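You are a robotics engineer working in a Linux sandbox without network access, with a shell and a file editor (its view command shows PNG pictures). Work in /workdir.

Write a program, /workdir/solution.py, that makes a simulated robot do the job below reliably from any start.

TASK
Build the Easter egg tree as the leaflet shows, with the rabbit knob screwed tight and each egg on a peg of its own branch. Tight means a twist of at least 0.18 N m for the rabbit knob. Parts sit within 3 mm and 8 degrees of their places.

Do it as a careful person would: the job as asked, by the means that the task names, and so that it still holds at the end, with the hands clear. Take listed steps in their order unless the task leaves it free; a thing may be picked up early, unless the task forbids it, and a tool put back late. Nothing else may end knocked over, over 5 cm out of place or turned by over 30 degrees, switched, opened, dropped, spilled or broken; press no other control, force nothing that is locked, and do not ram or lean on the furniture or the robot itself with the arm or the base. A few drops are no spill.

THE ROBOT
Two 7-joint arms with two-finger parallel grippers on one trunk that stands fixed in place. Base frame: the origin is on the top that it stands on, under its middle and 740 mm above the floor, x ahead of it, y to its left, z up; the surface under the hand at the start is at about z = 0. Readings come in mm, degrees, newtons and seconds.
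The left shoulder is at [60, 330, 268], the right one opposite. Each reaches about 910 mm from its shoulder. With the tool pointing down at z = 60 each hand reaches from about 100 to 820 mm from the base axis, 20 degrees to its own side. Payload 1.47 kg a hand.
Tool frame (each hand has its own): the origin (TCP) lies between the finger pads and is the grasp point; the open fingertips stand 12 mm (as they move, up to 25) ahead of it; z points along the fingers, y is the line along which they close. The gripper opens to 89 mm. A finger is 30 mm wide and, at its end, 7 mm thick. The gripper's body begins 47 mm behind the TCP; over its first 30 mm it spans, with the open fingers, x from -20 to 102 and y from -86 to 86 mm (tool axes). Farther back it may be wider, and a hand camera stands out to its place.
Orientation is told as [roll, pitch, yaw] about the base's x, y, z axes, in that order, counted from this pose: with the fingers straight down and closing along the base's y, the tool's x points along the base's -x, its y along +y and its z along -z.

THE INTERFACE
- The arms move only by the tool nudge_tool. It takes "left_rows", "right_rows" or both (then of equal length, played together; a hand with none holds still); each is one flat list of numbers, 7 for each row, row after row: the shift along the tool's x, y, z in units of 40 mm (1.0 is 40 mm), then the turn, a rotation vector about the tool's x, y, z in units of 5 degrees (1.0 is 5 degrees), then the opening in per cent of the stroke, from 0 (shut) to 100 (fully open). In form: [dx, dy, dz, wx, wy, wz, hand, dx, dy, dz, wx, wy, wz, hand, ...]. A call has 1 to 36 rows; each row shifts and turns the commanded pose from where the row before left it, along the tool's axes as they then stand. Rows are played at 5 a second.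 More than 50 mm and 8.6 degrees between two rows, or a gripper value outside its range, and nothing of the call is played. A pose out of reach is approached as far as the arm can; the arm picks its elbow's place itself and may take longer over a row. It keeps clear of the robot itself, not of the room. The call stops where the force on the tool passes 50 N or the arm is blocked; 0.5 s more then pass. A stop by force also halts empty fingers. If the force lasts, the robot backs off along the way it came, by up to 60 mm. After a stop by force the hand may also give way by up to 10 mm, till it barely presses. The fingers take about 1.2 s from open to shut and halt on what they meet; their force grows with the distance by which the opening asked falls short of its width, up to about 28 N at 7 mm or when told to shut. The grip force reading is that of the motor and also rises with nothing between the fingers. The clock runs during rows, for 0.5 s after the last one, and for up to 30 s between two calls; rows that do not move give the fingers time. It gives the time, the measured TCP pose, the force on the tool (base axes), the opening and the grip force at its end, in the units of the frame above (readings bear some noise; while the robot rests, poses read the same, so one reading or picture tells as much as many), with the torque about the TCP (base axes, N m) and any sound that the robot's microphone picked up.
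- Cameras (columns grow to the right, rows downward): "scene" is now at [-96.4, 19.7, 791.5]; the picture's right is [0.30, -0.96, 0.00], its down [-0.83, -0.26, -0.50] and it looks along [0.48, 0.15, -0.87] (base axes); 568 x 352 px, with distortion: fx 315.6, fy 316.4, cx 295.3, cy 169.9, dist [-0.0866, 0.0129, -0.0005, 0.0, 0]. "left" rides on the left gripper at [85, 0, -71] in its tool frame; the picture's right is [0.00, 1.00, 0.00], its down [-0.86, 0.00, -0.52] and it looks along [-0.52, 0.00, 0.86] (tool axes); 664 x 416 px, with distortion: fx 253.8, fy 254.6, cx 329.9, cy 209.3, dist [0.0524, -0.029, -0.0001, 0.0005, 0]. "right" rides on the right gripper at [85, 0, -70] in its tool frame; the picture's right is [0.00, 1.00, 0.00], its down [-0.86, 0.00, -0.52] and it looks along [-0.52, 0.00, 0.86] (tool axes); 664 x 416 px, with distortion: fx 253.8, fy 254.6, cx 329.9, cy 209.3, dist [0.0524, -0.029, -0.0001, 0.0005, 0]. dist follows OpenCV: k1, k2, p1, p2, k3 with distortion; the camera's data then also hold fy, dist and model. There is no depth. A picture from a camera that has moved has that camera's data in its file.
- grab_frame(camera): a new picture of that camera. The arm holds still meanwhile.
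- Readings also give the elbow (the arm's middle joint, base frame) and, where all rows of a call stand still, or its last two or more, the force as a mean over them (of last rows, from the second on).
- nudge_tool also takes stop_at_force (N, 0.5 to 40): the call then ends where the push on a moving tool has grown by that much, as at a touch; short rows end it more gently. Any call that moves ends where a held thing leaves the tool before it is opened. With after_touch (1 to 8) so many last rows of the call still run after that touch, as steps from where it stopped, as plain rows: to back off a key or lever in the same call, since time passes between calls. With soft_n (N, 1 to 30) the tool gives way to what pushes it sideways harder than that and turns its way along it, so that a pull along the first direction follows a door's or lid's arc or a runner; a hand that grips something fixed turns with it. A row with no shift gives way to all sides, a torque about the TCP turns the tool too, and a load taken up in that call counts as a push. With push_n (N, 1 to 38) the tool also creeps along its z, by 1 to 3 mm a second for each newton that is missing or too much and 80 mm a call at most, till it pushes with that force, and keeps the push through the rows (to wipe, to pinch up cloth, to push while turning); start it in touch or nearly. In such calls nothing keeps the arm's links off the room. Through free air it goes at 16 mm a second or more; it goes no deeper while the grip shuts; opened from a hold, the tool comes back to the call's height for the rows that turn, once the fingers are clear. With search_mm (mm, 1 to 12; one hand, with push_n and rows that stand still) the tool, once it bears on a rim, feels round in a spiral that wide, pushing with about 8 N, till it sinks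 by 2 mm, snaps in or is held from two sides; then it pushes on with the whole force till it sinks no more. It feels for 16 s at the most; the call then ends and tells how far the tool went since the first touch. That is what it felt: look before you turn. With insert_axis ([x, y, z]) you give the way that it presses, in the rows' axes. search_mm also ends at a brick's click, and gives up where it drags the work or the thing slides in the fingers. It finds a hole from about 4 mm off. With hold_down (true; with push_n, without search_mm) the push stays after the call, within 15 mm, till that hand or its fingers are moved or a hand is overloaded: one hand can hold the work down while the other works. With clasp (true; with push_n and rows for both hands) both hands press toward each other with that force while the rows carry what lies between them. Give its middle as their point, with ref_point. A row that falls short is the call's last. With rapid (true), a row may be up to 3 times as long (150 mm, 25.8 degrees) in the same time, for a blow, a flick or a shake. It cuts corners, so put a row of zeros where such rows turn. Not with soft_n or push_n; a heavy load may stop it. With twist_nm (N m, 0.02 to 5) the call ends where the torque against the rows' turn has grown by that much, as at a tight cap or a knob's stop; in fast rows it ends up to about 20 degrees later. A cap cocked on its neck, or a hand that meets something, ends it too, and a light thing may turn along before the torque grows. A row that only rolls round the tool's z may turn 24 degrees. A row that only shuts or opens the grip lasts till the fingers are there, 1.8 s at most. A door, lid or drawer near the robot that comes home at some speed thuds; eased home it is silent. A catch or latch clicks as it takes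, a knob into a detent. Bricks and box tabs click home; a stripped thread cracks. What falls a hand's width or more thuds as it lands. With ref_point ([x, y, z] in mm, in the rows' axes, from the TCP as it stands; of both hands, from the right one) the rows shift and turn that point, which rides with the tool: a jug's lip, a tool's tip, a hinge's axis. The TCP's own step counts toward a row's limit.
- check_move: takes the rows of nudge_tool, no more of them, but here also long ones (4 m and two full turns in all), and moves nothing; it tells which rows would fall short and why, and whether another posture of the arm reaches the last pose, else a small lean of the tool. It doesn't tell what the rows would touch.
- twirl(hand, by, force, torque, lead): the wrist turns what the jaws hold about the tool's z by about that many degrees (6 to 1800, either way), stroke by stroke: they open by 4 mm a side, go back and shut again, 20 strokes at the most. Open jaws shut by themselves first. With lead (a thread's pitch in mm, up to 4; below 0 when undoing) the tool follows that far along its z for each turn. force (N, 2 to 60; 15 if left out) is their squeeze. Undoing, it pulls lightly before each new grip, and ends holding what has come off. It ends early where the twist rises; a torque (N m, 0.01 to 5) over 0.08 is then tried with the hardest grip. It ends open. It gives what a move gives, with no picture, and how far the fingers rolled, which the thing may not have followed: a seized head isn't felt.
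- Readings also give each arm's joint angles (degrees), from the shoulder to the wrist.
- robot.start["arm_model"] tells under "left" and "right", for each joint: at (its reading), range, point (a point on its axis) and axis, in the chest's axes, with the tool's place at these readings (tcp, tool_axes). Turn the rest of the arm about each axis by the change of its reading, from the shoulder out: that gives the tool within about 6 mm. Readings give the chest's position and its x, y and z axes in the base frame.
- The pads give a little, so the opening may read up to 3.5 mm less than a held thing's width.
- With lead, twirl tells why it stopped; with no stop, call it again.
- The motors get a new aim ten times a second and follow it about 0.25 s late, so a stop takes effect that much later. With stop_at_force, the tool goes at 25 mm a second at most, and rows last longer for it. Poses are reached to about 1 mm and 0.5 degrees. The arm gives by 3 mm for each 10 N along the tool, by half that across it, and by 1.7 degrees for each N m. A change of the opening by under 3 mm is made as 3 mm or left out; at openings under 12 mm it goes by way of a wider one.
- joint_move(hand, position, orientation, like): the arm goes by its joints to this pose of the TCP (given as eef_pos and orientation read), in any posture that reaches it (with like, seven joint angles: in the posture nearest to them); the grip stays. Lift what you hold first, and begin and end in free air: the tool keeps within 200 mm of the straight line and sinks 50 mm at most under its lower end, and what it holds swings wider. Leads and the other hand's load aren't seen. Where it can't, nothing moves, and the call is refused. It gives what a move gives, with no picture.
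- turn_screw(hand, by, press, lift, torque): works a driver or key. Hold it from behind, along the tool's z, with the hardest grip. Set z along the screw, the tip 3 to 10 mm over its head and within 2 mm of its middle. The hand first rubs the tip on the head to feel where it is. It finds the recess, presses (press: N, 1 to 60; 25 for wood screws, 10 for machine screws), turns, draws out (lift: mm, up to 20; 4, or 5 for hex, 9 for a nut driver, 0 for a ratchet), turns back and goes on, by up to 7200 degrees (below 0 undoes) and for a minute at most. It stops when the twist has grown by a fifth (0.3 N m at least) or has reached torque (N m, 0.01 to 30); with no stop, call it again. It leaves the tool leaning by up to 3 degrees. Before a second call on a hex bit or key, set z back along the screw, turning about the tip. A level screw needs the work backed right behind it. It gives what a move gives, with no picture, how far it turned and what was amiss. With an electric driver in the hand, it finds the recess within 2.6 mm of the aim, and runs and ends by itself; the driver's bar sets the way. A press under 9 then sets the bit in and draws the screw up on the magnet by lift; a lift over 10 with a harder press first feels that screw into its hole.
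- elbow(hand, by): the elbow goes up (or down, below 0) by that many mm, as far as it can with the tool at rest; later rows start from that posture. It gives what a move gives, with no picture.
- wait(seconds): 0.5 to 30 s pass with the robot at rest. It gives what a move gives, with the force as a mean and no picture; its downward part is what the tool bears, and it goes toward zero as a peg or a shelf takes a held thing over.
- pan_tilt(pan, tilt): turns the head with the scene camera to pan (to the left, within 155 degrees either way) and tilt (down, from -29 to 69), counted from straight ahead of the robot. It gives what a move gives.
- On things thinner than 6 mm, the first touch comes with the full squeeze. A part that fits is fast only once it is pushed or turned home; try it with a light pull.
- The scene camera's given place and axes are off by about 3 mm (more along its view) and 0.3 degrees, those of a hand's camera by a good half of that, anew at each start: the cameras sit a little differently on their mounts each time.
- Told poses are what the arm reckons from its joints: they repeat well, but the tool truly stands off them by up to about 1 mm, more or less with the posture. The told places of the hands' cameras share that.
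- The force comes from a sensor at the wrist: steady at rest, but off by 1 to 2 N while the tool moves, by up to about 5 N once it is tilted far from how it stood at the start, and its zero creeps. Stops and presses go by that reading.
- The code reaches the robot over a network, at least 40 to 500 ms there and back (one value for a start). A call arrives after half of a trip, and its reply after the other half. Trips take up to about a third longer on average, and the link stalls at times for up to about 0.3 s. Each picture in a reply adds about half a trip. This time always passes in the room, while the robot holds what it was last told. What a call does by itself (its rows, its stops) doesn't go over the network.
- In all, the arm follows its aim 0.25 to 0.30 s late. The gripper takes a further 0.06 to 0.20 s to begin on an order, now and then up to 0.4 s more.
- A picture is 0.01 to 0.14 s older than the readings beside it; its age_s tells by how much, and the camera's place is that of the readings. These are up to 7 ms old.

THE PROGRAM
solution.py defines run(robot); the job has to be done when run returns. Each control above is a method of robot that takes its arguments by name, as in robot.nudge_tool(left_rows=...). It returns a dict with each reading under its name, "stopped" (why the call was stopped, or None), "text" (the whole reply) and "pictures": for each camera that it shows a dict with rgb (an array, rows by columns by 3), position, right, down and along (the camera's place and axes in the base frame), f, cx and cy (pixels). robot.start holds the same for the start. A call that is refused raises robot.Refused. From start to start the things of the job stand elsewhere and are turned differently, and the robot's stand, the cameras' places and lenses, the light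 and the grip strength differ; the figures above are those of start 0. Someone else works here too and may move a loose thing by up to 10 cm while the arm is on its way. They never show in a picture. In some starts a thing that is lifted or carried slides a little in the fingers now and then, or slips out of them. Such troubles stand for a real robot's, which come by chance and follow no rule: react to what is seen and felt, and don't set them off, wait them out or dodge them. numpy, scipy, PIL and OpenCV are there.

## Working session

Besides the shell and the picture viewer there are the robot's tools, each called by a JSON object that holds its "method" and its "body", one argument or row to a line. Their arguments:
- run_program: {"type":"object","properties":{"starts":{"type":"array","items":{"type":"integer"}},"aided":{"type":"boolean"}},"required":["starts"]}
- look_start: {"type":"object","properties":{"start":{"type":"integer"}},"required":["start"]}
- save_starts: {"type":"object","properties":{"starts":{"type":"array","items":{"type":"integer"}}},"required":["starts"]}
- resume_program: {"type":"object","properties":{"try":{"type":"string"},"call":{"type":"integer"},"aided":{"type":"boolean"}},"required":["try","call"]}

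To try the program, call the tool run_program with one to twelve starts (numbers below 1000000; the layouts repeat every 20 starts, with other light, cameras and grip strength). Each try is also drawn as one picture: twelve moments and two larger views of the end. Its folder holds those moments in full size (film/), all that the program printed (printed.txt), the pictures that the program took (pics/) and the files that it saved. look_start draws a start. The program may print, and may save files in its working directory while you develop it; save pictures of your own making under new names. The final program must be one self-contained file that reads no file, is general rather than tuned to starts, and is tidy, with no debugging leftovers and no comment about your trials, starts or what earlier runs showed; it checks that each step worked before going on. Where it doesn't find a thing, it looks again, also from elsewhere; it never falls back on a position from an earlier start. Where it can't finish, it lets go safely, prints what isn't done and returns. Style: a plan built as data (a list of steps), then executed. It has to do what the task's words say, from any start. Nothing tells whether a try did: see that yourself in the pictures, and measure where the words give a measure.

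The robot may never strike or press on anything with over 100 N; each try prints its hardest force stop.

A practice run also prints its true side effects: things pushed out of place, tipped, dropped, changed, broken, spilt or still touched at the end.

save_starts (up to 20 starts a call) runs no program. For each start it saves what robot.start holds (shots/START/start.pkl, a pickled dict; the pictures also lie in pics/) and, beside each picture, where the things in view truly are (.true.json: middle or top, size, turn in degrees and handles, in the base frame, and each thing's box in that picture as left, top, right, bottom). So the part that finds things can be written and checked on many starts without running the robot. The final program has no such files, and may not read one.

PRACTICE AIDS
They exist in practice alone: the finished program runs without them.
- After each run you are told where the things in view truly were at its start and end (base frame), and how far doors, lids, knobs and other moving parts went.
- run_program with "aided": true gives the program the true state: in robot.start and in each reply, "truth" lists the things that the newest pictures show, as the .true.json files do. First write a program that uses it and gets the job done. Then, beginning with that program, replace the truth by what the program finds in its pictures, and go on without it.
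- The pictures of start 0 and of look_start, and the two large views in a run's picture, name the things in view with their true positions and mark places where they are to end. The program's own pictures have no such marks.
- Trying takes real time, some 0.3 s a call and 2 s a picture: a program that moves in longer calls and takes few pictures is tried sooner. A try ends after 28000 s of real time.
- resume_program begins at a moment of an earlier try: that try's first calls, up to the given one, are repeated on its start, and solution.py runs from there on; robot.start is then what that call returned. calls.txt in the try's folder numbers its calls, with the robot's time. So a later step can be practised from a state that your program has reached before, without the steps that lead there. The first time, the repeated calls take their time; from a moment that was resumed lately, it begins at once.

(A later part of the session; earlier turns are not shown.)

```bash
cd /workdir/dev; cat p7_robot.py p4_hand.py p5_arm.py
```

```text
# ---------------------------------------------------------------- driving an arm

FINGER_ROOM = 15.0
EMPTY_GRIP = 18.0
# The flange of an arm and the plugs behind it, counted from the table under the shoulder.
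BASE_BOXES = [box((-72, -72, 0), (72, 72, 25)), box((-120, -35, 0), (0, 35, 75))]


class Trouble(Exception):
    """Something went wrong that calls for a new look and another attempt."""


def nearest_on(path, T):
    """The pose on a path that lies nearest to T."""
    poses = [pose(a[:3, 3] + share * (b[:3, 3] - a[:3, 3]), turn(share * turn_between(a, b)) @ a[:3, :3])
             for a, b in itertools.pairwise(path) for share in np.linspace(0, 1, 9)]
    return min(poses, key=lambda P: separation(P, T))


class Hand:
    """One arm with its gripper and camera.

    `tool` is the measured pose and `aim` the commanded one; `load` is the held part, posed in the tool's frame.
    """

    def __init__(self, robot, side):
        start = robot.start
        self.robot, self.side = robot, side
        self.chain = Chain(start["arm_model"][side], pose(start["chest position"], np.array(start["chest axes"]).T))
        self.read(start)
        self.aim, self.grip, self.load = self.tool, FULL_OPENING, None
        self.mount = calibrate(View(start["pictures"][side]), self.tool, self.opening)

    def read(self, reply):
        value = {name: reply[f"{self.side}_{name}"]
                 for name in ("eef_pos", "orientation", "joint angles", "gripper_width", "force")}
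        axes = Rotation.from_euler("xyz", value["orientation"], degrees=True).as_matrix() @ DOWN
        self.tool = pose(value["eef_pos"], axes)
        self.joints, self.opening = np.array(value["joint angles"]), value["gripper_width"]
        self.force = np.array(value["force"])

    def call(self, name, **arguments):
        try:
            reply = getattr(self.robot, name)(**arguments)
        except self.robot.Refused as refusal:
            raise Trouble(f"{name} was refused: {refusal}") from None
        self.read(reply)
        return reply

    def rows(self, path):
        rows = []
        for a, b in itertools.pairwise([self.aim, *path]):
            step = inverse(a) @ b
            rows.append([*step[:3, 3] / 40, *turn_between(np.eye(4), step) / 5, 100 * self.grip / FULL_OPENING])
        return np.array(rows)

    def play(self, path, **options):
        """Plays a path; gives the reason if it was stopped."""
        for k in range(0, len(path), 36):
            part = path[k:k + 36]
            reply = self.call("nudge_tool", **{self.side + "_rows": self.rows(part).ravel().tolist()}, **options)
            if reply["stopped"]:
                self.aim = nearest_on([self.aim, *part], self.tool)
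                return reply["stopped"]
            self.aim = part[-1]
        return None

    def travel(self, path):
        """Plays a path through free air and comes to rest at its end."""
        stopped = self.play([*path, path[-1]])
        self.check_load()
        if stopped or separation(self.tool, path[-1]) > 6:
            self.aim = self.tool
            raise Trouble(f"the {self.side} hand did not arrive: {stopped or 'out of reach'}")

    def go(self, *waypoints, stride=36.0):
        self.travel(self.chain.path([self.aim, *waypoints], stride))

    def lift(self, height):
        self.go(shifted(self.aim, height * Z), stride=20)

    def feel(self, legs, force):
        """Moves gently along (pose, stride) legs, making up for the arm's lag; tells whether it touched something."""
        path = [self.aim]
        for goal, stride in legs:
            trimmed = pose(goal[:3, 3] + (self.aim[:3, 3] - self.tool[:3, 3]) * (1, 1, 0),
                           turn(turn_between(self.tool, self.aim)) @ goal[:3, :3])
            path += self.chain.path([path[-1], trimmed], stride)
        stopped = self.play(path[1:], stop_at_force=force)
        self.check_load()
        return stopped is not None

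    def swing(self, goal, posture):
        """Takes the empty hand by its joints to a pose high above everything."""
        orientation = Rotation.from_matrix(goal[:3, :3] @ DOWN).as_euler("xyz", degrees=True)
        self.call("joint_move", hand=self.side, position=goal[:3, 3].tolist(), orientation=orientation.tolist(),
                  like=posture.tolist())
        self.aim = self.tool
        if separation(self.tool, goal) > 10:
            raise Trouble(f"the {self.side} arm did not swing round")

        self.grip = opening
        self.play([self.aim, self.aim])

    def twirl(self, degrees, torque):
        """One stroke of the wrist on a screw with a pitch of 1 mm; tells whether the twist rose to the torque."""
        reply = self.call("twirl", hand=self.side, by=degrees, force=20, torque=torque, lead=1.0)
        self.aim = self.tool
        return "rose to the torque" in reply["text"]

    def twist(self, degrees, torque, push):
        """Turns what lies between the fingers slowly, pressing down on it; tells whether the twist rose to the torque."""
        opening = self.grip
        self.set_grip(0)
        stopped = self.play([self.aim @ spun(max(turned, 0)) for turned in range(-4, degrees, 4)],
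                            push_n=push, twist_nm=torque)
        self.aim = self.tool
        self.set_grip(opening)
        return "torque" in (stopped or "")

    def check_load(self):
        if self.load and self.opening < EMPTY_GRIP:
            part = self.let_go()
            raise Trouble(f"the {part.kind} slipped out of the {self.side} hand")

    def let_go(self):
        """Opens the fingers a little, and gives the part where it was held."""
        part, self.load = Thing(self.load.kind, self.tool @ self.load.pose, 300), None
        self.set_grip(part.shape.width + FINGER_ROOM)
        return part

    def holding_at(self, target):
        """The nearest tool pose that puts the load at the target."""
        part = self.tool @ self.load.pose
        axis = np.cross(part[:3, 2], target[:3, 2])
        axes = turn(unit(axis) * angle(part[:3, 2], target[:3, 2])) @ part[:3, :3]
        if self.load.shape.spins is not ALL_ROUND:
            axes = min((target[:3, :3], (target @ spun(180))[:3, :3]), key=lambda R: angle(R[:, 0], part[:3, 0]))
        return pose(target[:3, 3], axes) @ inverse(self.load.pose)

    def boxes(self):
        return [*hand_boxes(self.opening), *(self.load.boxes if self.load else ())]

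    def screens(self, own_camera):
        """Boxes round the arm, where they may hide things from a camera."""
        links = np.r_[self.chain.column_balls()[1::2], self.chain.resting_balls(self.joints)[:-2]] - (0, 0, 0, 17)
        hand = [*finger_boxes(self.opening, 1.0), *BODY_BOXES, *([] if own_camera else CAMERA_BOXES)]
        base = moved_boxes(pose(self.chain.shoulder * (1, 1, 0)), BASE_BOXES)
        return [*base, *(box(b[:3] - 0.8 * b[3], b[:3] + 0.8 * b[3]) for b in links), *moved_boxes(self.tool, hand)]


# ---------------------------------------------------------------- the gripper

FULL_OPENING = 88.8
CAMERA_PLACE = (85.0, 0.0, -71.0)


def fingertip(opening):
    """How far the fingertips stand ahead of the TCP; they swing on 55 mm links."""
    return 12 + 55 * (math.sqrt(1 - (0.645 - (FULL_OPENING - opening) / 110) ** 2) - 0.764)


def finger_boxes(opening, margin=0.0):
    """Fingers and their links, in the tool's frame."""
    half, tip = opening / 2, fingertip(opening)
    spans = [((-15, half, tip - 40), (15, half + 7, tip)), ((-12, half, tip - 42), (12, half + 12.5, tip - 8)),
             ((-13, min(half - 3, 14), -50), (13, half + 16, tip - 36 - 0.09 * opening)),
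             ((-8, half, -62 - 0.25 * opening), (8, min(half + 50, 87), tip - 50 - 0.05 * opening))]
    boxes = [box(np.multiply(low, (1, side, 1)), np.multiply(high, (1, side, 1)))
             for low, high in spans for side in (-1, 1)]
    return [(middle, half_size + margin) for middle, half_size in boxes]


BODY_BOXES = [box((-21, -52, -62), (21, 52, -47)), box((-26, -52, -90), (26, 52, -62)),
              box((-38, -50, -190), (38, 50, -90)), box((-57, -16, -113), (-30, 16, -79))]
CAMERA_BOXES = [(pose((93, 0, -82), turn((0, -31, 0))), np.array([14.0, 15.0, 13.0])),
                (pose((60, 0, -104), turn((0, -31, 0))), np.array([30.0, 6.0, 6.0]))]
HAND_BALLS = np.array([(0, 0, -15, 75), (0, 0, -100, 75), (85, 0, -85, 50)])

# Straight edges of the fully open finger that stand out against the room, as the hand's camera sees them.
FINGER_EDGES = [((-13.94, 44.4, -12.1), (-13.94, 44.4, 8.9)), ((-12.2, 44.4, 10.43), (10.8, 44.4, 10.43)),
                ((15.42, 52.02, 10.4), (15.42, 52.02, 4.9)), ((15.42, 46.7, 10.43), (15.42, 50.0, 10.43)),
                ((15.42, 52.75, -2.1), (15.42, 52.75, -20.1))]


def match_fingers(view, T, opening, reach):
    """The dark-to-light steps near the edges of the open fingers, with the tool at pose T."""
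    points, normals = [], []
    for side, (a, b) in itertools.product((-1, 1), FINGER_EDGES):
        line = (np.linspace(a, b, 4 + int(math.dist(a, b) / 2)) + (0, (opening - FULL_OPENING) / 2, 0)) * (1, side, 1)
        ends = view.project(apply(T, [line[0], line[-1], (0, 47 * side, 2)]))
        normal = unit(ends[1] - ends[0])[::-1] * (1, -1)
        points.append(line)
        normals.append(np.tile(normal * np.sign(normal @ (ends[0] - ends[2])), (len(line), 1)))
    points, normals = np.concatenate(points), np.concatenate(normals)
    pixels = view.project(apply(T, points))
    if reach > 3:
        dark = np.median(view.sample(view.light, view.project(apply(T, [(x, y, 0) for x in (-6, 0, 6) for y in (-44, 44)]))))
        offsets, weights = colour_edges(view, pixels, normals, np.clip((dark + 0.75 - view.light) / 0.6, 0, 1), reach, 9)
    else:
        offsets, weights = sharp_edges(view, pixels, normals, reach)
    return Match(points, pixels + offsets[:, None] * normals, normals, weights, reach)


def calibrate(view, tool, opening):
    """The true pose of a hand's camera in the tool's frame, found from the open fingers."""
    sigma = np.array([1.3, 1.3, 1.3, 0.12, 0.12, 0.12])
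    found, pivot = Fit(tool, 0.0, 0), apply(inverse(tool), view.eye)
    for reach in (12, 8, 5, 2.5, 1.5, 1.5):
        found = settle(view, found.pose, tool, [match_fingers(view, found.pose, opening, reach)], sigma, pivot)
    return inverse(found.pose) @ view.camera


# ---------------------------------------------------------------- the arms' geometry

def tool_pose(position, facing, lean=0.0):
    """The tool with its camera toward the heading `facing`; a lean above 0 tips the hand toward the camera."""
    return pose(position, turn((0, 0, facing)) @ turn((0, lean, 0)) * (1, -1, -1))


def facing_of(T):
    return heading(T[:3, 1]) + 90


def lean_of(T):
    return math.degrees(math.atan2(-T[2, 0], -T[2, 2]))


class Chain:
    """The joints of one arm. The methods take many postures at once, as rows of angles."""

    def __init__(self, model, chest):
        self.points = apply(chest, model["point"])
        self.axes = unit(np.array(model["axis"]) @ chest[:3, :3].T)
        self.rest = np.array(model["at"])
        self.rest_tool = chest @ pose(model["tcp"], nearest_rotation(model["tool_axes"]).T)
        self.low, self.high = np.array(model["range"]).T
        self.shoulder, self.sense = self.points[0], np.sign(self.axes[0, 2])
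        self.twists = np.zeros((7, 4, 4))
        self.twists[:, :3, :3] = np.cross(np.eye(3), self.axes[:, None])
        self.twists[:, :3, 3] = np.cross(self.points, self.axes)

    def forward(self, joints):
        """The tool's pose, and a point on each joint's axis with its direction."""
        a = np.radians(joints - self.rest).T[..., None, None]
        twists = self.twists[:, None]
        steps = np.eye(4) + np.sin(a) * twists + (1 - np.cos(a)) * (twists @ twists)
        links = np.stack(list(itertools.accumulate(steps, np.matmul)), 1)
        points = (links[..., :3, :3] @ self.points[..., None])[..., 0] + links[..., :3, 3]
        return links[:, -1] @ self.rest_tool, points, (links[..., :3, :3] @ self.axes[..., None])[..., 0]

    def toward(self, joints, targets, rounds):
        """The postures that reach the targets by the least turning of joints, and whether they do."""
        for _ in range(rounds):
            tool, points, axes = self.forward(joints)
            jacobian = np.concatenate([np.cross(axes, tool[:, None, :3, 3] - points) / 1000, axes], -1)
            swing = Rotation.from_matrix(targets[:, :3, :3] @ tool[:, :3, :3].swapaxes(1, 2)).as_rotvec()
            miss = np.c_[(targets[:, :3, 3] - tool[:, :3, 3]) / 1000, swing]
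            pull = np.linalg.solve(jacobian.swapaxes(1, 2) @ jacobian + 1e-5 * np.eye(6), miss[..., None])
            step = np.degrees(jacobian @ pull)[..., 0]
            joints = joints + step * np.minimum(1, 25 / (np.abs(step).max(1, keepdims=True) + 1e-9))
        return joints, np.abs(step).max(1) < 1.5

    def plain(self, targets, swivel=0.0):
        """The postures at the targets with the elbow up, or swung aside by `swivel`."""
        seeds = []
        for T in targets:
            azimuth = self.polar(shifted(T, -200 * T[:3, 2]))[1]
            roll = wrapped(facing_of(T) - azimuth)
            seeds.append([self.sense * azimuth - swivel, 0, swivel, 120, 0, 60, -self.sense * roll])
        return self.toward(np.array(seeds), np.array(targets), 14)

    def follow(self, joints, path):
        """The postures that the arm passes on a path, or None if it cannot keep to it."""
        postures = [np.asarray(joints, float)]
        for T in path:
            joints, reached = self.toward(postures[-1][None], T[None], 2)
            if not reached[0] or self.slack(joints)[0] < 0 or np.abs(joints[0] - postures[-1]).max() > 22:
                return None
            postures.append(joints[0])
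        return np.array(postures)

    def slack(self, joints):
        """How many degrees are left before a joint comes near its stop or the arm near full stretch."""
        return np.minimum(np.minimum(joints - self.low, self.high - joints).min(-1) - 5, joints[..., 3] - 32)

    def polar(self, T):
        """A tool pose as distance and azimuth from the shoulder, height, facing from that azimuth, and lean."""
        offset = T[:2, 3] - self.shoulder[:2]
        return np.array([np.linalg.norm(offset), heading(offset), T[2, 3], wrapped(facing_of(T) - heading(offset)),
                         lean_of(T)])

    def from_polar(self, distance, azimuth, height, roll, lean):
        position = apply(spun(azimuth, (*self.shoulder[:2], 0)), (distance, 0, height))
        return tool_pose(position, azimuth + roll, lean)

    def path(self, waypoints, stride=36.0):
        """Poses through the waypoints, a stride apart at most, that swing round the shoulder."""
        poses = []
        for a, b in itertools.pairwise(waypoints):
            start, end = self.polar(a), self.polar(b)
            change = end - start
            if abs(change[3]) > 330:
                change[3] = wrapped(change[3])
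            length = math.hypot(change[0], change[2], math.radians(change[1]) * max(start[0], end[0]))
            count = math.ceil(max(length, 4.6 * math.hypot(change[1] + change[3], change[4])) / stride)
            poses += [self.from_polar(*(start + change * k / count)) for k in range(1, count)] + [b]
        return poses

    def balls(self, joints):
        """Balls that cover the links from the upper arm to the wrist."""
        _, points, _ = self.forward(joints)
        spans = [(0, 2, 0.5, 72), (0, 2, 0.8, 72), (2, 3, 0.5, 92), (3, 4, 0.25, 72), (3, 4, 0.5, 64), (3, 4, 0.75, 60),
                 (4, 5, 0, 62)]
        balls = [np.c_[points[:, a] + share * (points[:, b] - points[:, a]), np.full(len(points), radius)]
                 for a, b, share, radius in spans]
        tool = self.forward(joints)[0]
        balls += [np.c_[tool[:, :3, 3] - back * tool[:, :3, 2], np.full(len(points), 46)] for back in (190, 245)]
        return np.stack(balls, 1)

    def column_balls(self):
        """Balls that cover the arm's foot and column, with the room that the robot keeps round them."""
        return np.array([(*self.shoulder[:2], z, 67) for z in np.linspace(10, self.shoulder[2], 9)])

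    def resting_balls(self, joints):
        """Balls that cover the shoulder's housing and the links, with the room that the robot keeps round them."""
        axis = self.forward(joints[None])[2][0, 1] * self.sense
        housing = [(*(self.shoulder + out * axis + up * Z), 68) for out, up in ((35, 0), (70, 0), (60, 60), (25, 90))]
        return np.r_[housing, self.balls(joints[None])[0] + (0, 0, 0, 20)]


def hand_boxes(opening):
    return [*finger_boxes(opening), *BODY_BOXES, *CAMERA_BOXES]


class Obstacles:
    """What a hand has to keep clear of: balls, large boxes and the table."""

    def __init__(self, balls, boxes):
        self.balls, self.boxes = np.concatenate([np.zeros((0, 4)), *balls]), boxes

    def gaps(self, tools, boxes):
        """For each box riding on the tool, its least distance from anything over these poses."""
        tools, points = np.array(tools), corners(boxes)
        local = (self.balls[:, :3] - tools[:, None, :3, 3]) @ tools[:, :3, :3]
        radii = np.broadcast_to(self.balls[:, 3], local.shape[:2])
        outside = np.maximum(points.min((0, 1)) - local, local - points.max((0, 1))).max(-1)
        near = outside - radii < 30
        gaps = (box_gaps(local[near], boxes) - radii[near]).min(1, initial=30)
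        points = points[:, None] @ tools[:, :3, :3].swapaxes(1, 2) + tools[:, None, :3, 3]
        return np.minimum(gaps, np.minimum(box_gaps(points, self.boxes).min(0), points[..., 2] + 1).min((1, 2)))

    def arm_gap(self, chain, postures):
        """For each posture, the least distance of the arm's links from anything but its own base."""
        links = chain.balls(postures)
        others = self.balls[np.linalg.norm(self.balls[:, :2] - chain.shoulder[:2], axis=1) > 60]
        apart = cdist(links[..., :3].reshape(-1, 3), others[:, :3]) - others[:, 3]
        gaps = np.minimum(apart.min(1).reshape(links.shape[:2]), box_gaps(links[..., :3], self.boxes).min(0))
        return (np.minimum(gaps, links[..., 2]) - links[..., 3]).min(1)
```

```bash
cd /workdir/dev; cat p8_plan.py
```

```text
# ---------------------------------------------------------------- choosing grasps and ways

Grasp = namedtuple("Grasp", "pose cost")
Approach = namedtuple("Approach", "cost tool roll")
Move = namedtuple("Move", "cost hand thing grasp pick place rise aside gate posture", defaults=(None, None))

SAFE_HEIGHT = 360.0
SET_DOWN_RISE, HOVER = 60.0, 22.0
ROOMY, CRAMPED = 24.0, 7.0
HANDY = (290.0, 540.0)
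SWIVELS = (0, 40, -40)
PARKINGS = (60, 135, 100)
SIDE_STEPS = [np.zeros(3), *(apply(spun(direction), (far, 0, far / 3)) for far in (30, 80) for direction in range(0, 360, 45))]
TREE_ROOM, SITE_ROOM = 200.0, 80.0
# Where the hand is while it sets an egg on one of the outermost pegs, in the foot's frame.
OVER_PEGS = np.array([(115, 0, 136), (-115, 0, 136), (0, 94, 184), (0, -94, 184)])


def grasp(shape, height, bite, lean=0.0, offset=0.0, cost=0.0):
    """A grasp in the part's frame, with the fingertips `bite` past a point at that height and offset."""
    return Grasp(tool_pose((offset, 0, height), 0, lean) @ pose((0, 0, bite - fingertip(shape.width))), cost)


def fitting_grasps(kind):
    """The grasps by which a part can be put on the tree, the best first."""
    shape = SHAPES[kind]
    if shape.family == "branch":
        offsets = [x for x in (0, 20, 42, 58, 76, 88) if x < BRANCH_LENGTHS[kind] / 2 - 18]
        return [grasp(shape, 7, 4.5, offset=x, cost=x / 30) for x in offsets]
    if shape.family == "bead":
        return [grasp(shape, 18, 9), grasp(shape, 21, 8, 41, cost=2)]
    if shape.family == "egg":
        return [grasp(shape, 20, 8, lean, cost=abs(lean) / 8) for lean in (0, 10, -12, 20, -25, 30, 38, -38)]
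    return [grasp(shape, 13, 8)]


def handling_grasps(thing, stand_up):
    """The grasps by which a part can be moved on the table, or stood up if it lies on its side."""
    shape = thing.shape
    if shape.family == "branch":
        offsets = [x for x in (0, 25, -25, 50, -50, 80, -80) if abs(x) < BRANCH_LENGTHS[thing.kind] / 2 - 18]
        return [grasp(shape, 7 + abs(lean) / 6, 4.5 - abs(lean) / 15, lean, x, abs(x) / 30 + abs(lean) / 8)
                for x in offsets for lean in (0, -25, 25, -40, 40)]
    if thing.upright:
        return [grasp(shape, max(shape.middle, 17), 6, lean, cost=abs(lean) / 10) for lean in (0, -15, 15, -30, 30, -45, -58)]
    if stand_up:
        return [grasp(shape, max(shape.middle, 18), 3, lean, cost=cost)
                for lean, cost in ((-55, 0), (-60, 0.5), (35, 1), (-65, 1.5), (30, 2))]
    return [grasp(shape, shape.middle + along, 6, lean, cost=abs(abs(lean) - 90) / 10 + abs(along) / 4)
            for lean in (90, -90, 70, -70, 110, -110, 45, -135) for along in ((0,) if shape.family == "egg" else (0, 12, -9))]


def crowding(gaps):
    """The cost of the gaps between the hand's boxes and other things."""
    return np.inf if gaps.min() < 2 else float((np.maximum(14 - gaps, 0) ** 2).sum() / 60)


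def rising(T, rise, stride=14):
    return [shifted(T, Z * h) for h in np.linspace(0, rise, 2 + int(rise / stride))]


def column(T, step):
    """Poses that lead a step aside from T, and then straight up above everything."""
    return [shifted(T, step / 2), *rising(shifted(T, step), max(SAFE_HEIGHT - 30 - T[2, 3], 0), 22)]


def pick_rise(thing, tool):
    """How far above its grasp the hand waits, so that the fingertips are well over the part."""
    top = (thing.balls[:, 2] + thing.balls[:, 3]).max()
    return max(top, 36) + 36 - apply(tool, (0, 0, fingertip(thing.shape.width)))[2]


def varied(moves):
    """The moves in their order, leaving out those whose pick or place has come up twice already."""
    uses = Counter()
    for move in moves:
        ends = [id(move.pick), id(move.place)]
        if max(uses[end] for end in ends) < 2:
            uses.update(ends)
            yield move


def blind_spots(tool, middle, rise, boxes):
    """How many of two spots are hidden from a waiting hand's camera: one at a part's place, one `rise` above it."""
    eye = apply(tool, CAMERA_PLACE) + rise * Z
    toward = unit((eye - middle) * (1, 1, 0))
    return crosses(middle + np.array([12 * toward - 6 * Z, 20 * toward + (rise - 6) * Z]), eye, boxes).sum()


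@functools.cache
def parking(chain, aside):
    """The pose and the posture in which an arm waits, turned outward by that angle."""
    park = chain.from_polar(430, aside * np.sign(chain.shoulder[1]), SAFE_HEIGHT + 30, 0, 0)
    return park, chain.plain([park])[0][0]


class Planner:
    """Finds out which hand can take a part where, and by which way.

    The idle arm waits turned `aside`; `failed` moves count against their like.
    """

    def __init__(self, table, hands):
        self.table, self.hands = table, hands
        self.aside, self.failed = PARKINGS[0], []

    def obstacles(self, hand=None, but=None):
        """All that is in the way of a hand; with no hand given, only what stands still."""
        balls = [thing.balls for thing in self.table.things(but)] + [h.chain.column_balls() for h in self.hands]
        if hand:
            other = next(h for h in self.hands if h is not hand)
            park, posture = parking(other.chain, self.aside)
            balls += [other.chain.resting_balls(posture), moved_balls(park, HAND_BALLS)]
        return Obstacles(balls, [*self.table.fixtures, *MAST_BOXES, box((-200, -45, 390), (-10, 45, 850))])

    def parts(self):
        """The obstacles that the robot does not keep clear of by itself."""
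        return Obstacles([thing.balls for thing in self.table.things()], self.table.fixtures)

    def doubt(self, hand, tool):
        return sum(3 for move in self.failed for T in (move.pick, move.place) if move.hand is hand
                   and np.linalg.norm(T[:3, 3] - tool[:3, 3]) < 15 and np.linalg.norm(turn_between(T, tool)) < 25)

    def approaches(self, thing, poses, hold, rise=None):
        """For each hand, the tool poses by which it can come straight down on a part at one of these poses."""
        shape, still, screens = thing.shape, self.obstacles(but=thing), self.table.boxes(but=thing)
        boxes, tools, waiting, costs = hand_boxes(shape.width + FINGER_ROOM), [], [], []
        for T, spin in itertools.product(poses, shape.spins):
            tool, middle = T @ spun(spin) @ hold, apply(T, (0, 0, shape.middle))
            if abs(tool[2, 1]) < 0.1 and tool[2, 2] < -0.35:
                height = rise or pick_rise(thing, tool)
                cost = crowding(still.gaps(rising(tool, height), boxes))
                if cost < np.inf:
                    tools.append(tool)
                    waiting.append(shifted(tool, height * Z))
                    costs.append(cost + 3 * blind_spots(tool, middle, height, screens)
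                                 + np.linalg.norm(middle - thing.middle) / 400)
        result = {hand: [] for hand in self.hands}
        for hand in self.hands if tools else ():
            strain = self.strain(hand, [*tools, *waiting], self.obstacles(hand, thing)).reshape(2, -1).max(0)
            result[hand] = sorted((Approach(costs[k] + strain[k] + self.doubt(hand, tools[k]), tools[k],
                                            hand.chain.polar(tools[k])[3])
                                   for k in np.flatnonzero(strain < np.inf)), key=lambda a: a.cost)
        return result

    @staticmethod
    def strain(hand, tools, obstacles):
        """For each tool pose, the cost of the arm's coming near its stops or near other things."""
        least = np.full(len(tools), np.inf)
        for swivel in SWIVELS:
            todo = np.flatnonzero(least > 3)
            if todo.size:
                postures, reached = hand.chain.plain(np.array(tools)[todo], swivel)
                slack, gap = hand.chain.slack(postures), obstacles.arm_gap(hand.chain, postures)
                cost = (np.maximum(25 - slack, 0) + np.maximum(25 - gap, 0)) / 8 + np.abs(postures[:, 6]) / 400
                cost[~reached | (slack < 0) | (gap < 0)] = np.inf
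                least[todo] = np.minimum(least[todo], cost + abs(swivel) / 30)
        return least

    @staticmethod
    def way_out(T, boxes, obstacles):
        """The pose beside T from which the hand has the most room to go straight up, that room, and if it will do."""
        enough = min(ROOMY, obstacles.gaps([T], boxes).min())
        best, most = T, -np.inf
        for step in SIDE_STEPS:
            room = min(enough, obstacles.gaps(column(T, step), boxes).min())
            if room > most + 2:
                best, most = shifted(T, step), room
                if most > enough - 2:
                    break
        return best, most, most > np.clip(enough - 2, 1, CRAMPED)

    def paths(self, hand, start, goal, boxes, obstacles, choosy=False):
        """Clear paths between two poses: the lowest, the lowest at a handy distance from the shoulder, a high one."""
        chain = hand.chain
        ends, rooms, will_do = zip(*(self.way_out(T, boxes, obstacles) for T in (start, goal)))
        if choosy and not all(will_do):
            return
        levels = range(int(min(start[2, 3], goal[2, 3])), 420, 45)
        for span, heights in (((0, 1000), levels), (HANDY, levels), (HANDY, [SAFE_HEIGHT])):
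            for level in heights:
                over = [chain.from_polar(np.clip(distance, *span), azimuth, max(height, level), roll, lean)
                        for distance, azimuth, height, roll, lean in map(chain.polar, ends)]
                waypoints = [start, ends[0], *over, ends[1], goal]
                if obstacles.gaps(chain.path(waypoints, 18), boxes).min() >= min(rooms) - 4:
                    yield chain.path(waypoints, 36 if min(rooms) > 15 else 24)
                    break

    @staticmethod
    def route(hand, joints, paths, obstacles):
        """The first of the paths that the arm can follow with its links clear, and its last posture; or None."""
        for path in paths:
            postures = hand.chain.follow(joints, path)
            if postures is not None and obstacles.arm_gap(hand.chain, postures).min() > 0:
                return path, postures[-1]
        return None

    def way(self, hand, goal):
        """A path on which a hand can take its load from where it is to a pose, or None."""
        around = self.obstacles(hand)
        found = self.route(hand, hand.joints, self.paths(hand, hand.aim, goal, hand.boxes(), around), around)
        return found and found[0]

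    def gate(self, hand, T):
        """A roomy pose high over T, or more toward the front, from which the hand comes down to it."""
        distance, azimuth, _, roll, _ = hand.chain.polar(T)
        around, boxes = self.obstacles(hand), hand_boxes(FULL_OPENING)
        for share in (1, 0.9, 0.8, 0.7, 0.6):
            gate = hand.chain.from_polar(np.clip(distance, *HANDY), share * azimuth, SAFE_HEIGHT, roll, 0)
            if around.gaps([gate], boxes).min() > 25:
                break
        return gate

    def ways_up(self, hand):
        """Paths that take a hand up, each from where it then is: the planned way, else a step aside and straight up."""
        if path := self.way(hand, self.gate(hand, hand.tool)):
            yield path
        around, boxes = self.obstacles(hand), hand.boxes()
        for step in sorted(SIDE_STEPS, key=lambda s: -around.gaps(column(hand.aim, s), boxes).min() // 5):
            if not step.any() or self.parts().gaps(column(hand.aim, step), boxes).min() > 2:
                yield hand.chain.path([hand.aim, *column(hand.aim, step)], 22)

    def rehearse(self, move):
        """Goes through a whole move in thought; gives it with the posture to begin in, or None."""
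        hand, chain, shape = move.hand, move.hand.chain, move.thing.shape
        around = self.obstacles(hand, move.thing)
        over_pick = shifted(move.pick, Z * pick_rise(move.thing, move.pick))
        over_place = shifted(move.place, Z * move.rise)
        loaded = [*hand_boxes(shape.width), *moved_boxes(inverse(move.grasp), shape.boxes)]
        gate = self.gate(hand, over_pick)
        legs = [self.paths(hand, gate, over_pick, hand_boxes(shape.width + FINGER_ROOM), self.obstacles(hand), True),
                [chain.path([over_pick, move.pick, over_pick])],
                self.paths(hand, over_pick, over_place, loaded, around, True),
                [chain.path([over_place, move.place, over_place])]]
        for swivel, *attempt in zip(SWIVELS, *(itertools.tee(leg, len(SWIVELS)) for leg in legs)):
            (posture,), (reached,) = chain.plain([gate], swivel)
            way = reached and (None, posture)
            for paths in attempt:
                way = way and self.route(hand, way[1], paths, around)
            if way:
                return move._replace(gate=gate, posture=posture)
        return None

    def best_move(self, thing, grasps, targets, rise):
        """The easiest move that takes a part to one of the target poses, coming down on it from `rise` above."""
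        best, before = None, self.aside
        spots = np.array([T[:2, 3] for T in (thing.pose, *targets[:1])])
        by_a_shoulder = cdist(spots, [hand.chain.shoulder[:2] for hand in self.hands]).min() < 270
        for self.aside in PARKINGS if by_a_shoulder else PARKINGS[:1]:
            best = self.better_move(best, thing, grasps, targets, rise)
        self.aside = before
        return best

    def better_move(self, best, thing, grasps, targets, rise):
        """A move that is easier than the best so far, or else that one."""
        for hold in sorted(grasps, key=lambda g: g.cost):
            if best and best.cost < hold.cost + np.linalg.norm(best.place[:3, 3] - thing.middle) / 400 + 1.5:
                break
            picks = self.approaches(thing, [thing.pose], hold.pose)
            places = self.approaches(thing, targets if any(picks.values()) else [], hold.pose, rise)
            for hand in sorted(self.hands, key=lambda h: sum(a.cost for a in picks[h][:1] + places[h][:1])):
                moves = [Move(hold.cost + a.cost + b.cost + abs(a.roll - b.roll) / 200, hand, thing, hold.pose,
                              a.tool, b.tool, rise, self.aside) for a in picks[hand] for b in places[hand]]
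                moves = sorted((m for m in moves if not best or m.cost < best.cost - 0.3), key=lambda m: m.cost)
                best = next(filter(None, map(self.rehearse, itertools.islice(varied(moves), 8))), best)
        return best

    def free_spots(self, thing):
        """Roomy places on the table, the handiest first."""
        grid = np.array([(x, y, 0.0) for x in range(130, 520, 25) for y in range(-560, 561, 25)])
        around = self.obstacles(but=thing)
        room = np.minimum((cdist(grid[:, :2], around.balls[:, :2]) - around.balls[:, 3]).min(1),
                          np.minimum(box_gaps(grid + 20 * Z, around.boxes).min(0), self.table.inset(grid) - 40))
        room[np.linalg.norm(grid - self.table.foot.pose[:3, 3], axis=1) < TREE_ROOM] = 0
        reach = np.array([np.linalg.norm(grid[:, :2] - hand.chain.shoulder[:2], axis=1) for hand in self.hands])
        merit = (np.minimum(room, 110) - np.maximum(np.abs(reach - 420) - 150, 0).sum(0) / 5
                 - np.linalg.norm(grid - thing.middle, axis=1) / 25)
        spots = []
        for k in np.argsort(-merit):
            if room[k] > 35 and all(np.linalg.norm(grid[k] - spot) > 70 for spot in spots):
                spots.append(grid[k])
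        return spots[:8]

    def resting_poses(self, thing, upright):
        """Poses in which a part could be set down on the table."""
        shape, around = thing.shape, self.obstacles(but=thing)
        if upright:
            turns = range(0, 180, 20) if shape.family == "branch" else (0,)
            poses = [spun(degrees, spot) for spot in self.free_spots(thing) for degrees in turns]
        else:
            poses = [lying(shape, spot, degrees) for spot in self.free_spots(thing) for degrees in range(0, 360, 30)]
        return [T for T in poses if around.gaps([shifted(T, 12 * Z)], shape.boxes).min() > 12]

    def way_down(self, hand):
        """A tool pose, with a clear way to it, in which the hand's load rests on the table; or None.

        If the load has slid, the fingertips may have to meet the table a little before it does.
        """
        part, roll = Thing(hand.load.kind, hand.tool @ hand.load.pose), hand.chain.polar(hand.tool)[3]
        for spare, upright in itertools.product((0, 12), (True, False) if part.shape.spins is ALL_ROUND else (True,)):
            poses = [shifted(T, spare * Z) for T in self.resting_poses(part, upright)]
            places = self.approaches(part, poses, inverse(hand.load.pose), SET_DOWN_RISE)[hand]
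            for place in sorted(places, key=lambda a: a.cost + abs(a.roll - roll) / 100)[:10]:
                if self.way(hand, shifted(place.tool, (SET_DOWN_RISE - spare) * Z)):
                    return shifted(place.tool, -spare * Z)
        return None

    def shift_move(self, thing, target=None, rise=None, depth=2):
        """A move on the table that stands a part up if it can; with a target, one after which the part can get there."""
        for stand_up in (True,) if thing.upright else (True, False)[:depth]:
            poses = self.resting_poses(thing, stand_up)
            for _ in range(4):
                move = self.best_move(thing, handling_grasps(thing, stand_up), poses, SET_DOWN_RISE)
                if move is None:
                    break
                if target is None or self.leads_on(move, target, rise):
                    return move
                poses = [T for T in poses if flat_distance(T, move.place @ inverse(move.grasp)) > 5]
        return None

    def leads_on(self, move, target, rise):
        thing, before = move.thing, move.thing.pose
        thing.pose = move.place @ inverse(move.grasp)
        onward = (self.best_move(thing, fitting_grasps(thing.kind), [target], rise) if thing.upright
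                  else self.shift_move(thing, target, rise, 1))
        thing.pose = before
        return onward is not None

    def hemmed_in(self, thing, place):
        """Whether a part lies so near the tree that it cannot be taken from there to its place with ease."""
        if np.linalg.norm((thing.middle - self.table.foot.middle)[:2]) > TREE_ROOM - 20:
            return False
        move = thing.upright and self.best_move(thing, fitting_grasps(thing.kind), [self.table.target(place)],
                                                tip_height(place) + HOVER)
        return not move or move.cost > 9

    def in_the_way(self, places):
        """The loose parts that will be hemmed in by the tree when their turn comes."""
        later = copy.copy(self.table)
        later.built = dict(later.built)
        for k, place in enumerate(places):
            later.loose = [thing for thing in later.loose if any(thing.kind == p.kind for p in places[k:])]
            yield from (thing for thing in later.loose
                        if thing.kind == place.kind and Planner(later, self.hands).hemmed_in(thing, place))
            later.add(place)

    def site_room(self, T):
        """The room for the hand over the outermost pegs, were the foot at this pose."""
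        spots, columns = apply(T, OVER_PEGS), np.concatenate([hand.chain.column_balls() for hand in self.hands])
        return min((cdist(spots, columns[:, :3]) - columns[:, 3]).min(),
                   box_gaps(spots, [*self.table.fixtures, *MAST_BOXES]).min())

    def foot_move(self):
        """A short move that takes the foot away from a cramped site; None if there is no need or no way."""
        foot = self.table.foot
        if self.site_room(foot.pose) > SITE_ROOM:
            return None
        around = self.obstacles(but=foot)
        steps = itertools.product((0, 12, -12, 24, -24), (20, 42), range(0, 360, 30))
        ways = ([shifted(foot.pose @ spun(share * degrees), apply(spun(direction), (share * far, 0, 12)))
                 for share in (0.5, 1)] for degrees, far, direction in steps)
        sites = [shifted(way[-1], -12 * Z) for way in ways if around.gaps(way, foot.shape.boxes).min() > 8]
        site = max([foot.pose, *sites], key=self.site_room)
        return self.best_move(foot, [grasp(foot.shape, POST_TOP - 16, 10)], [site], HOVER)
```

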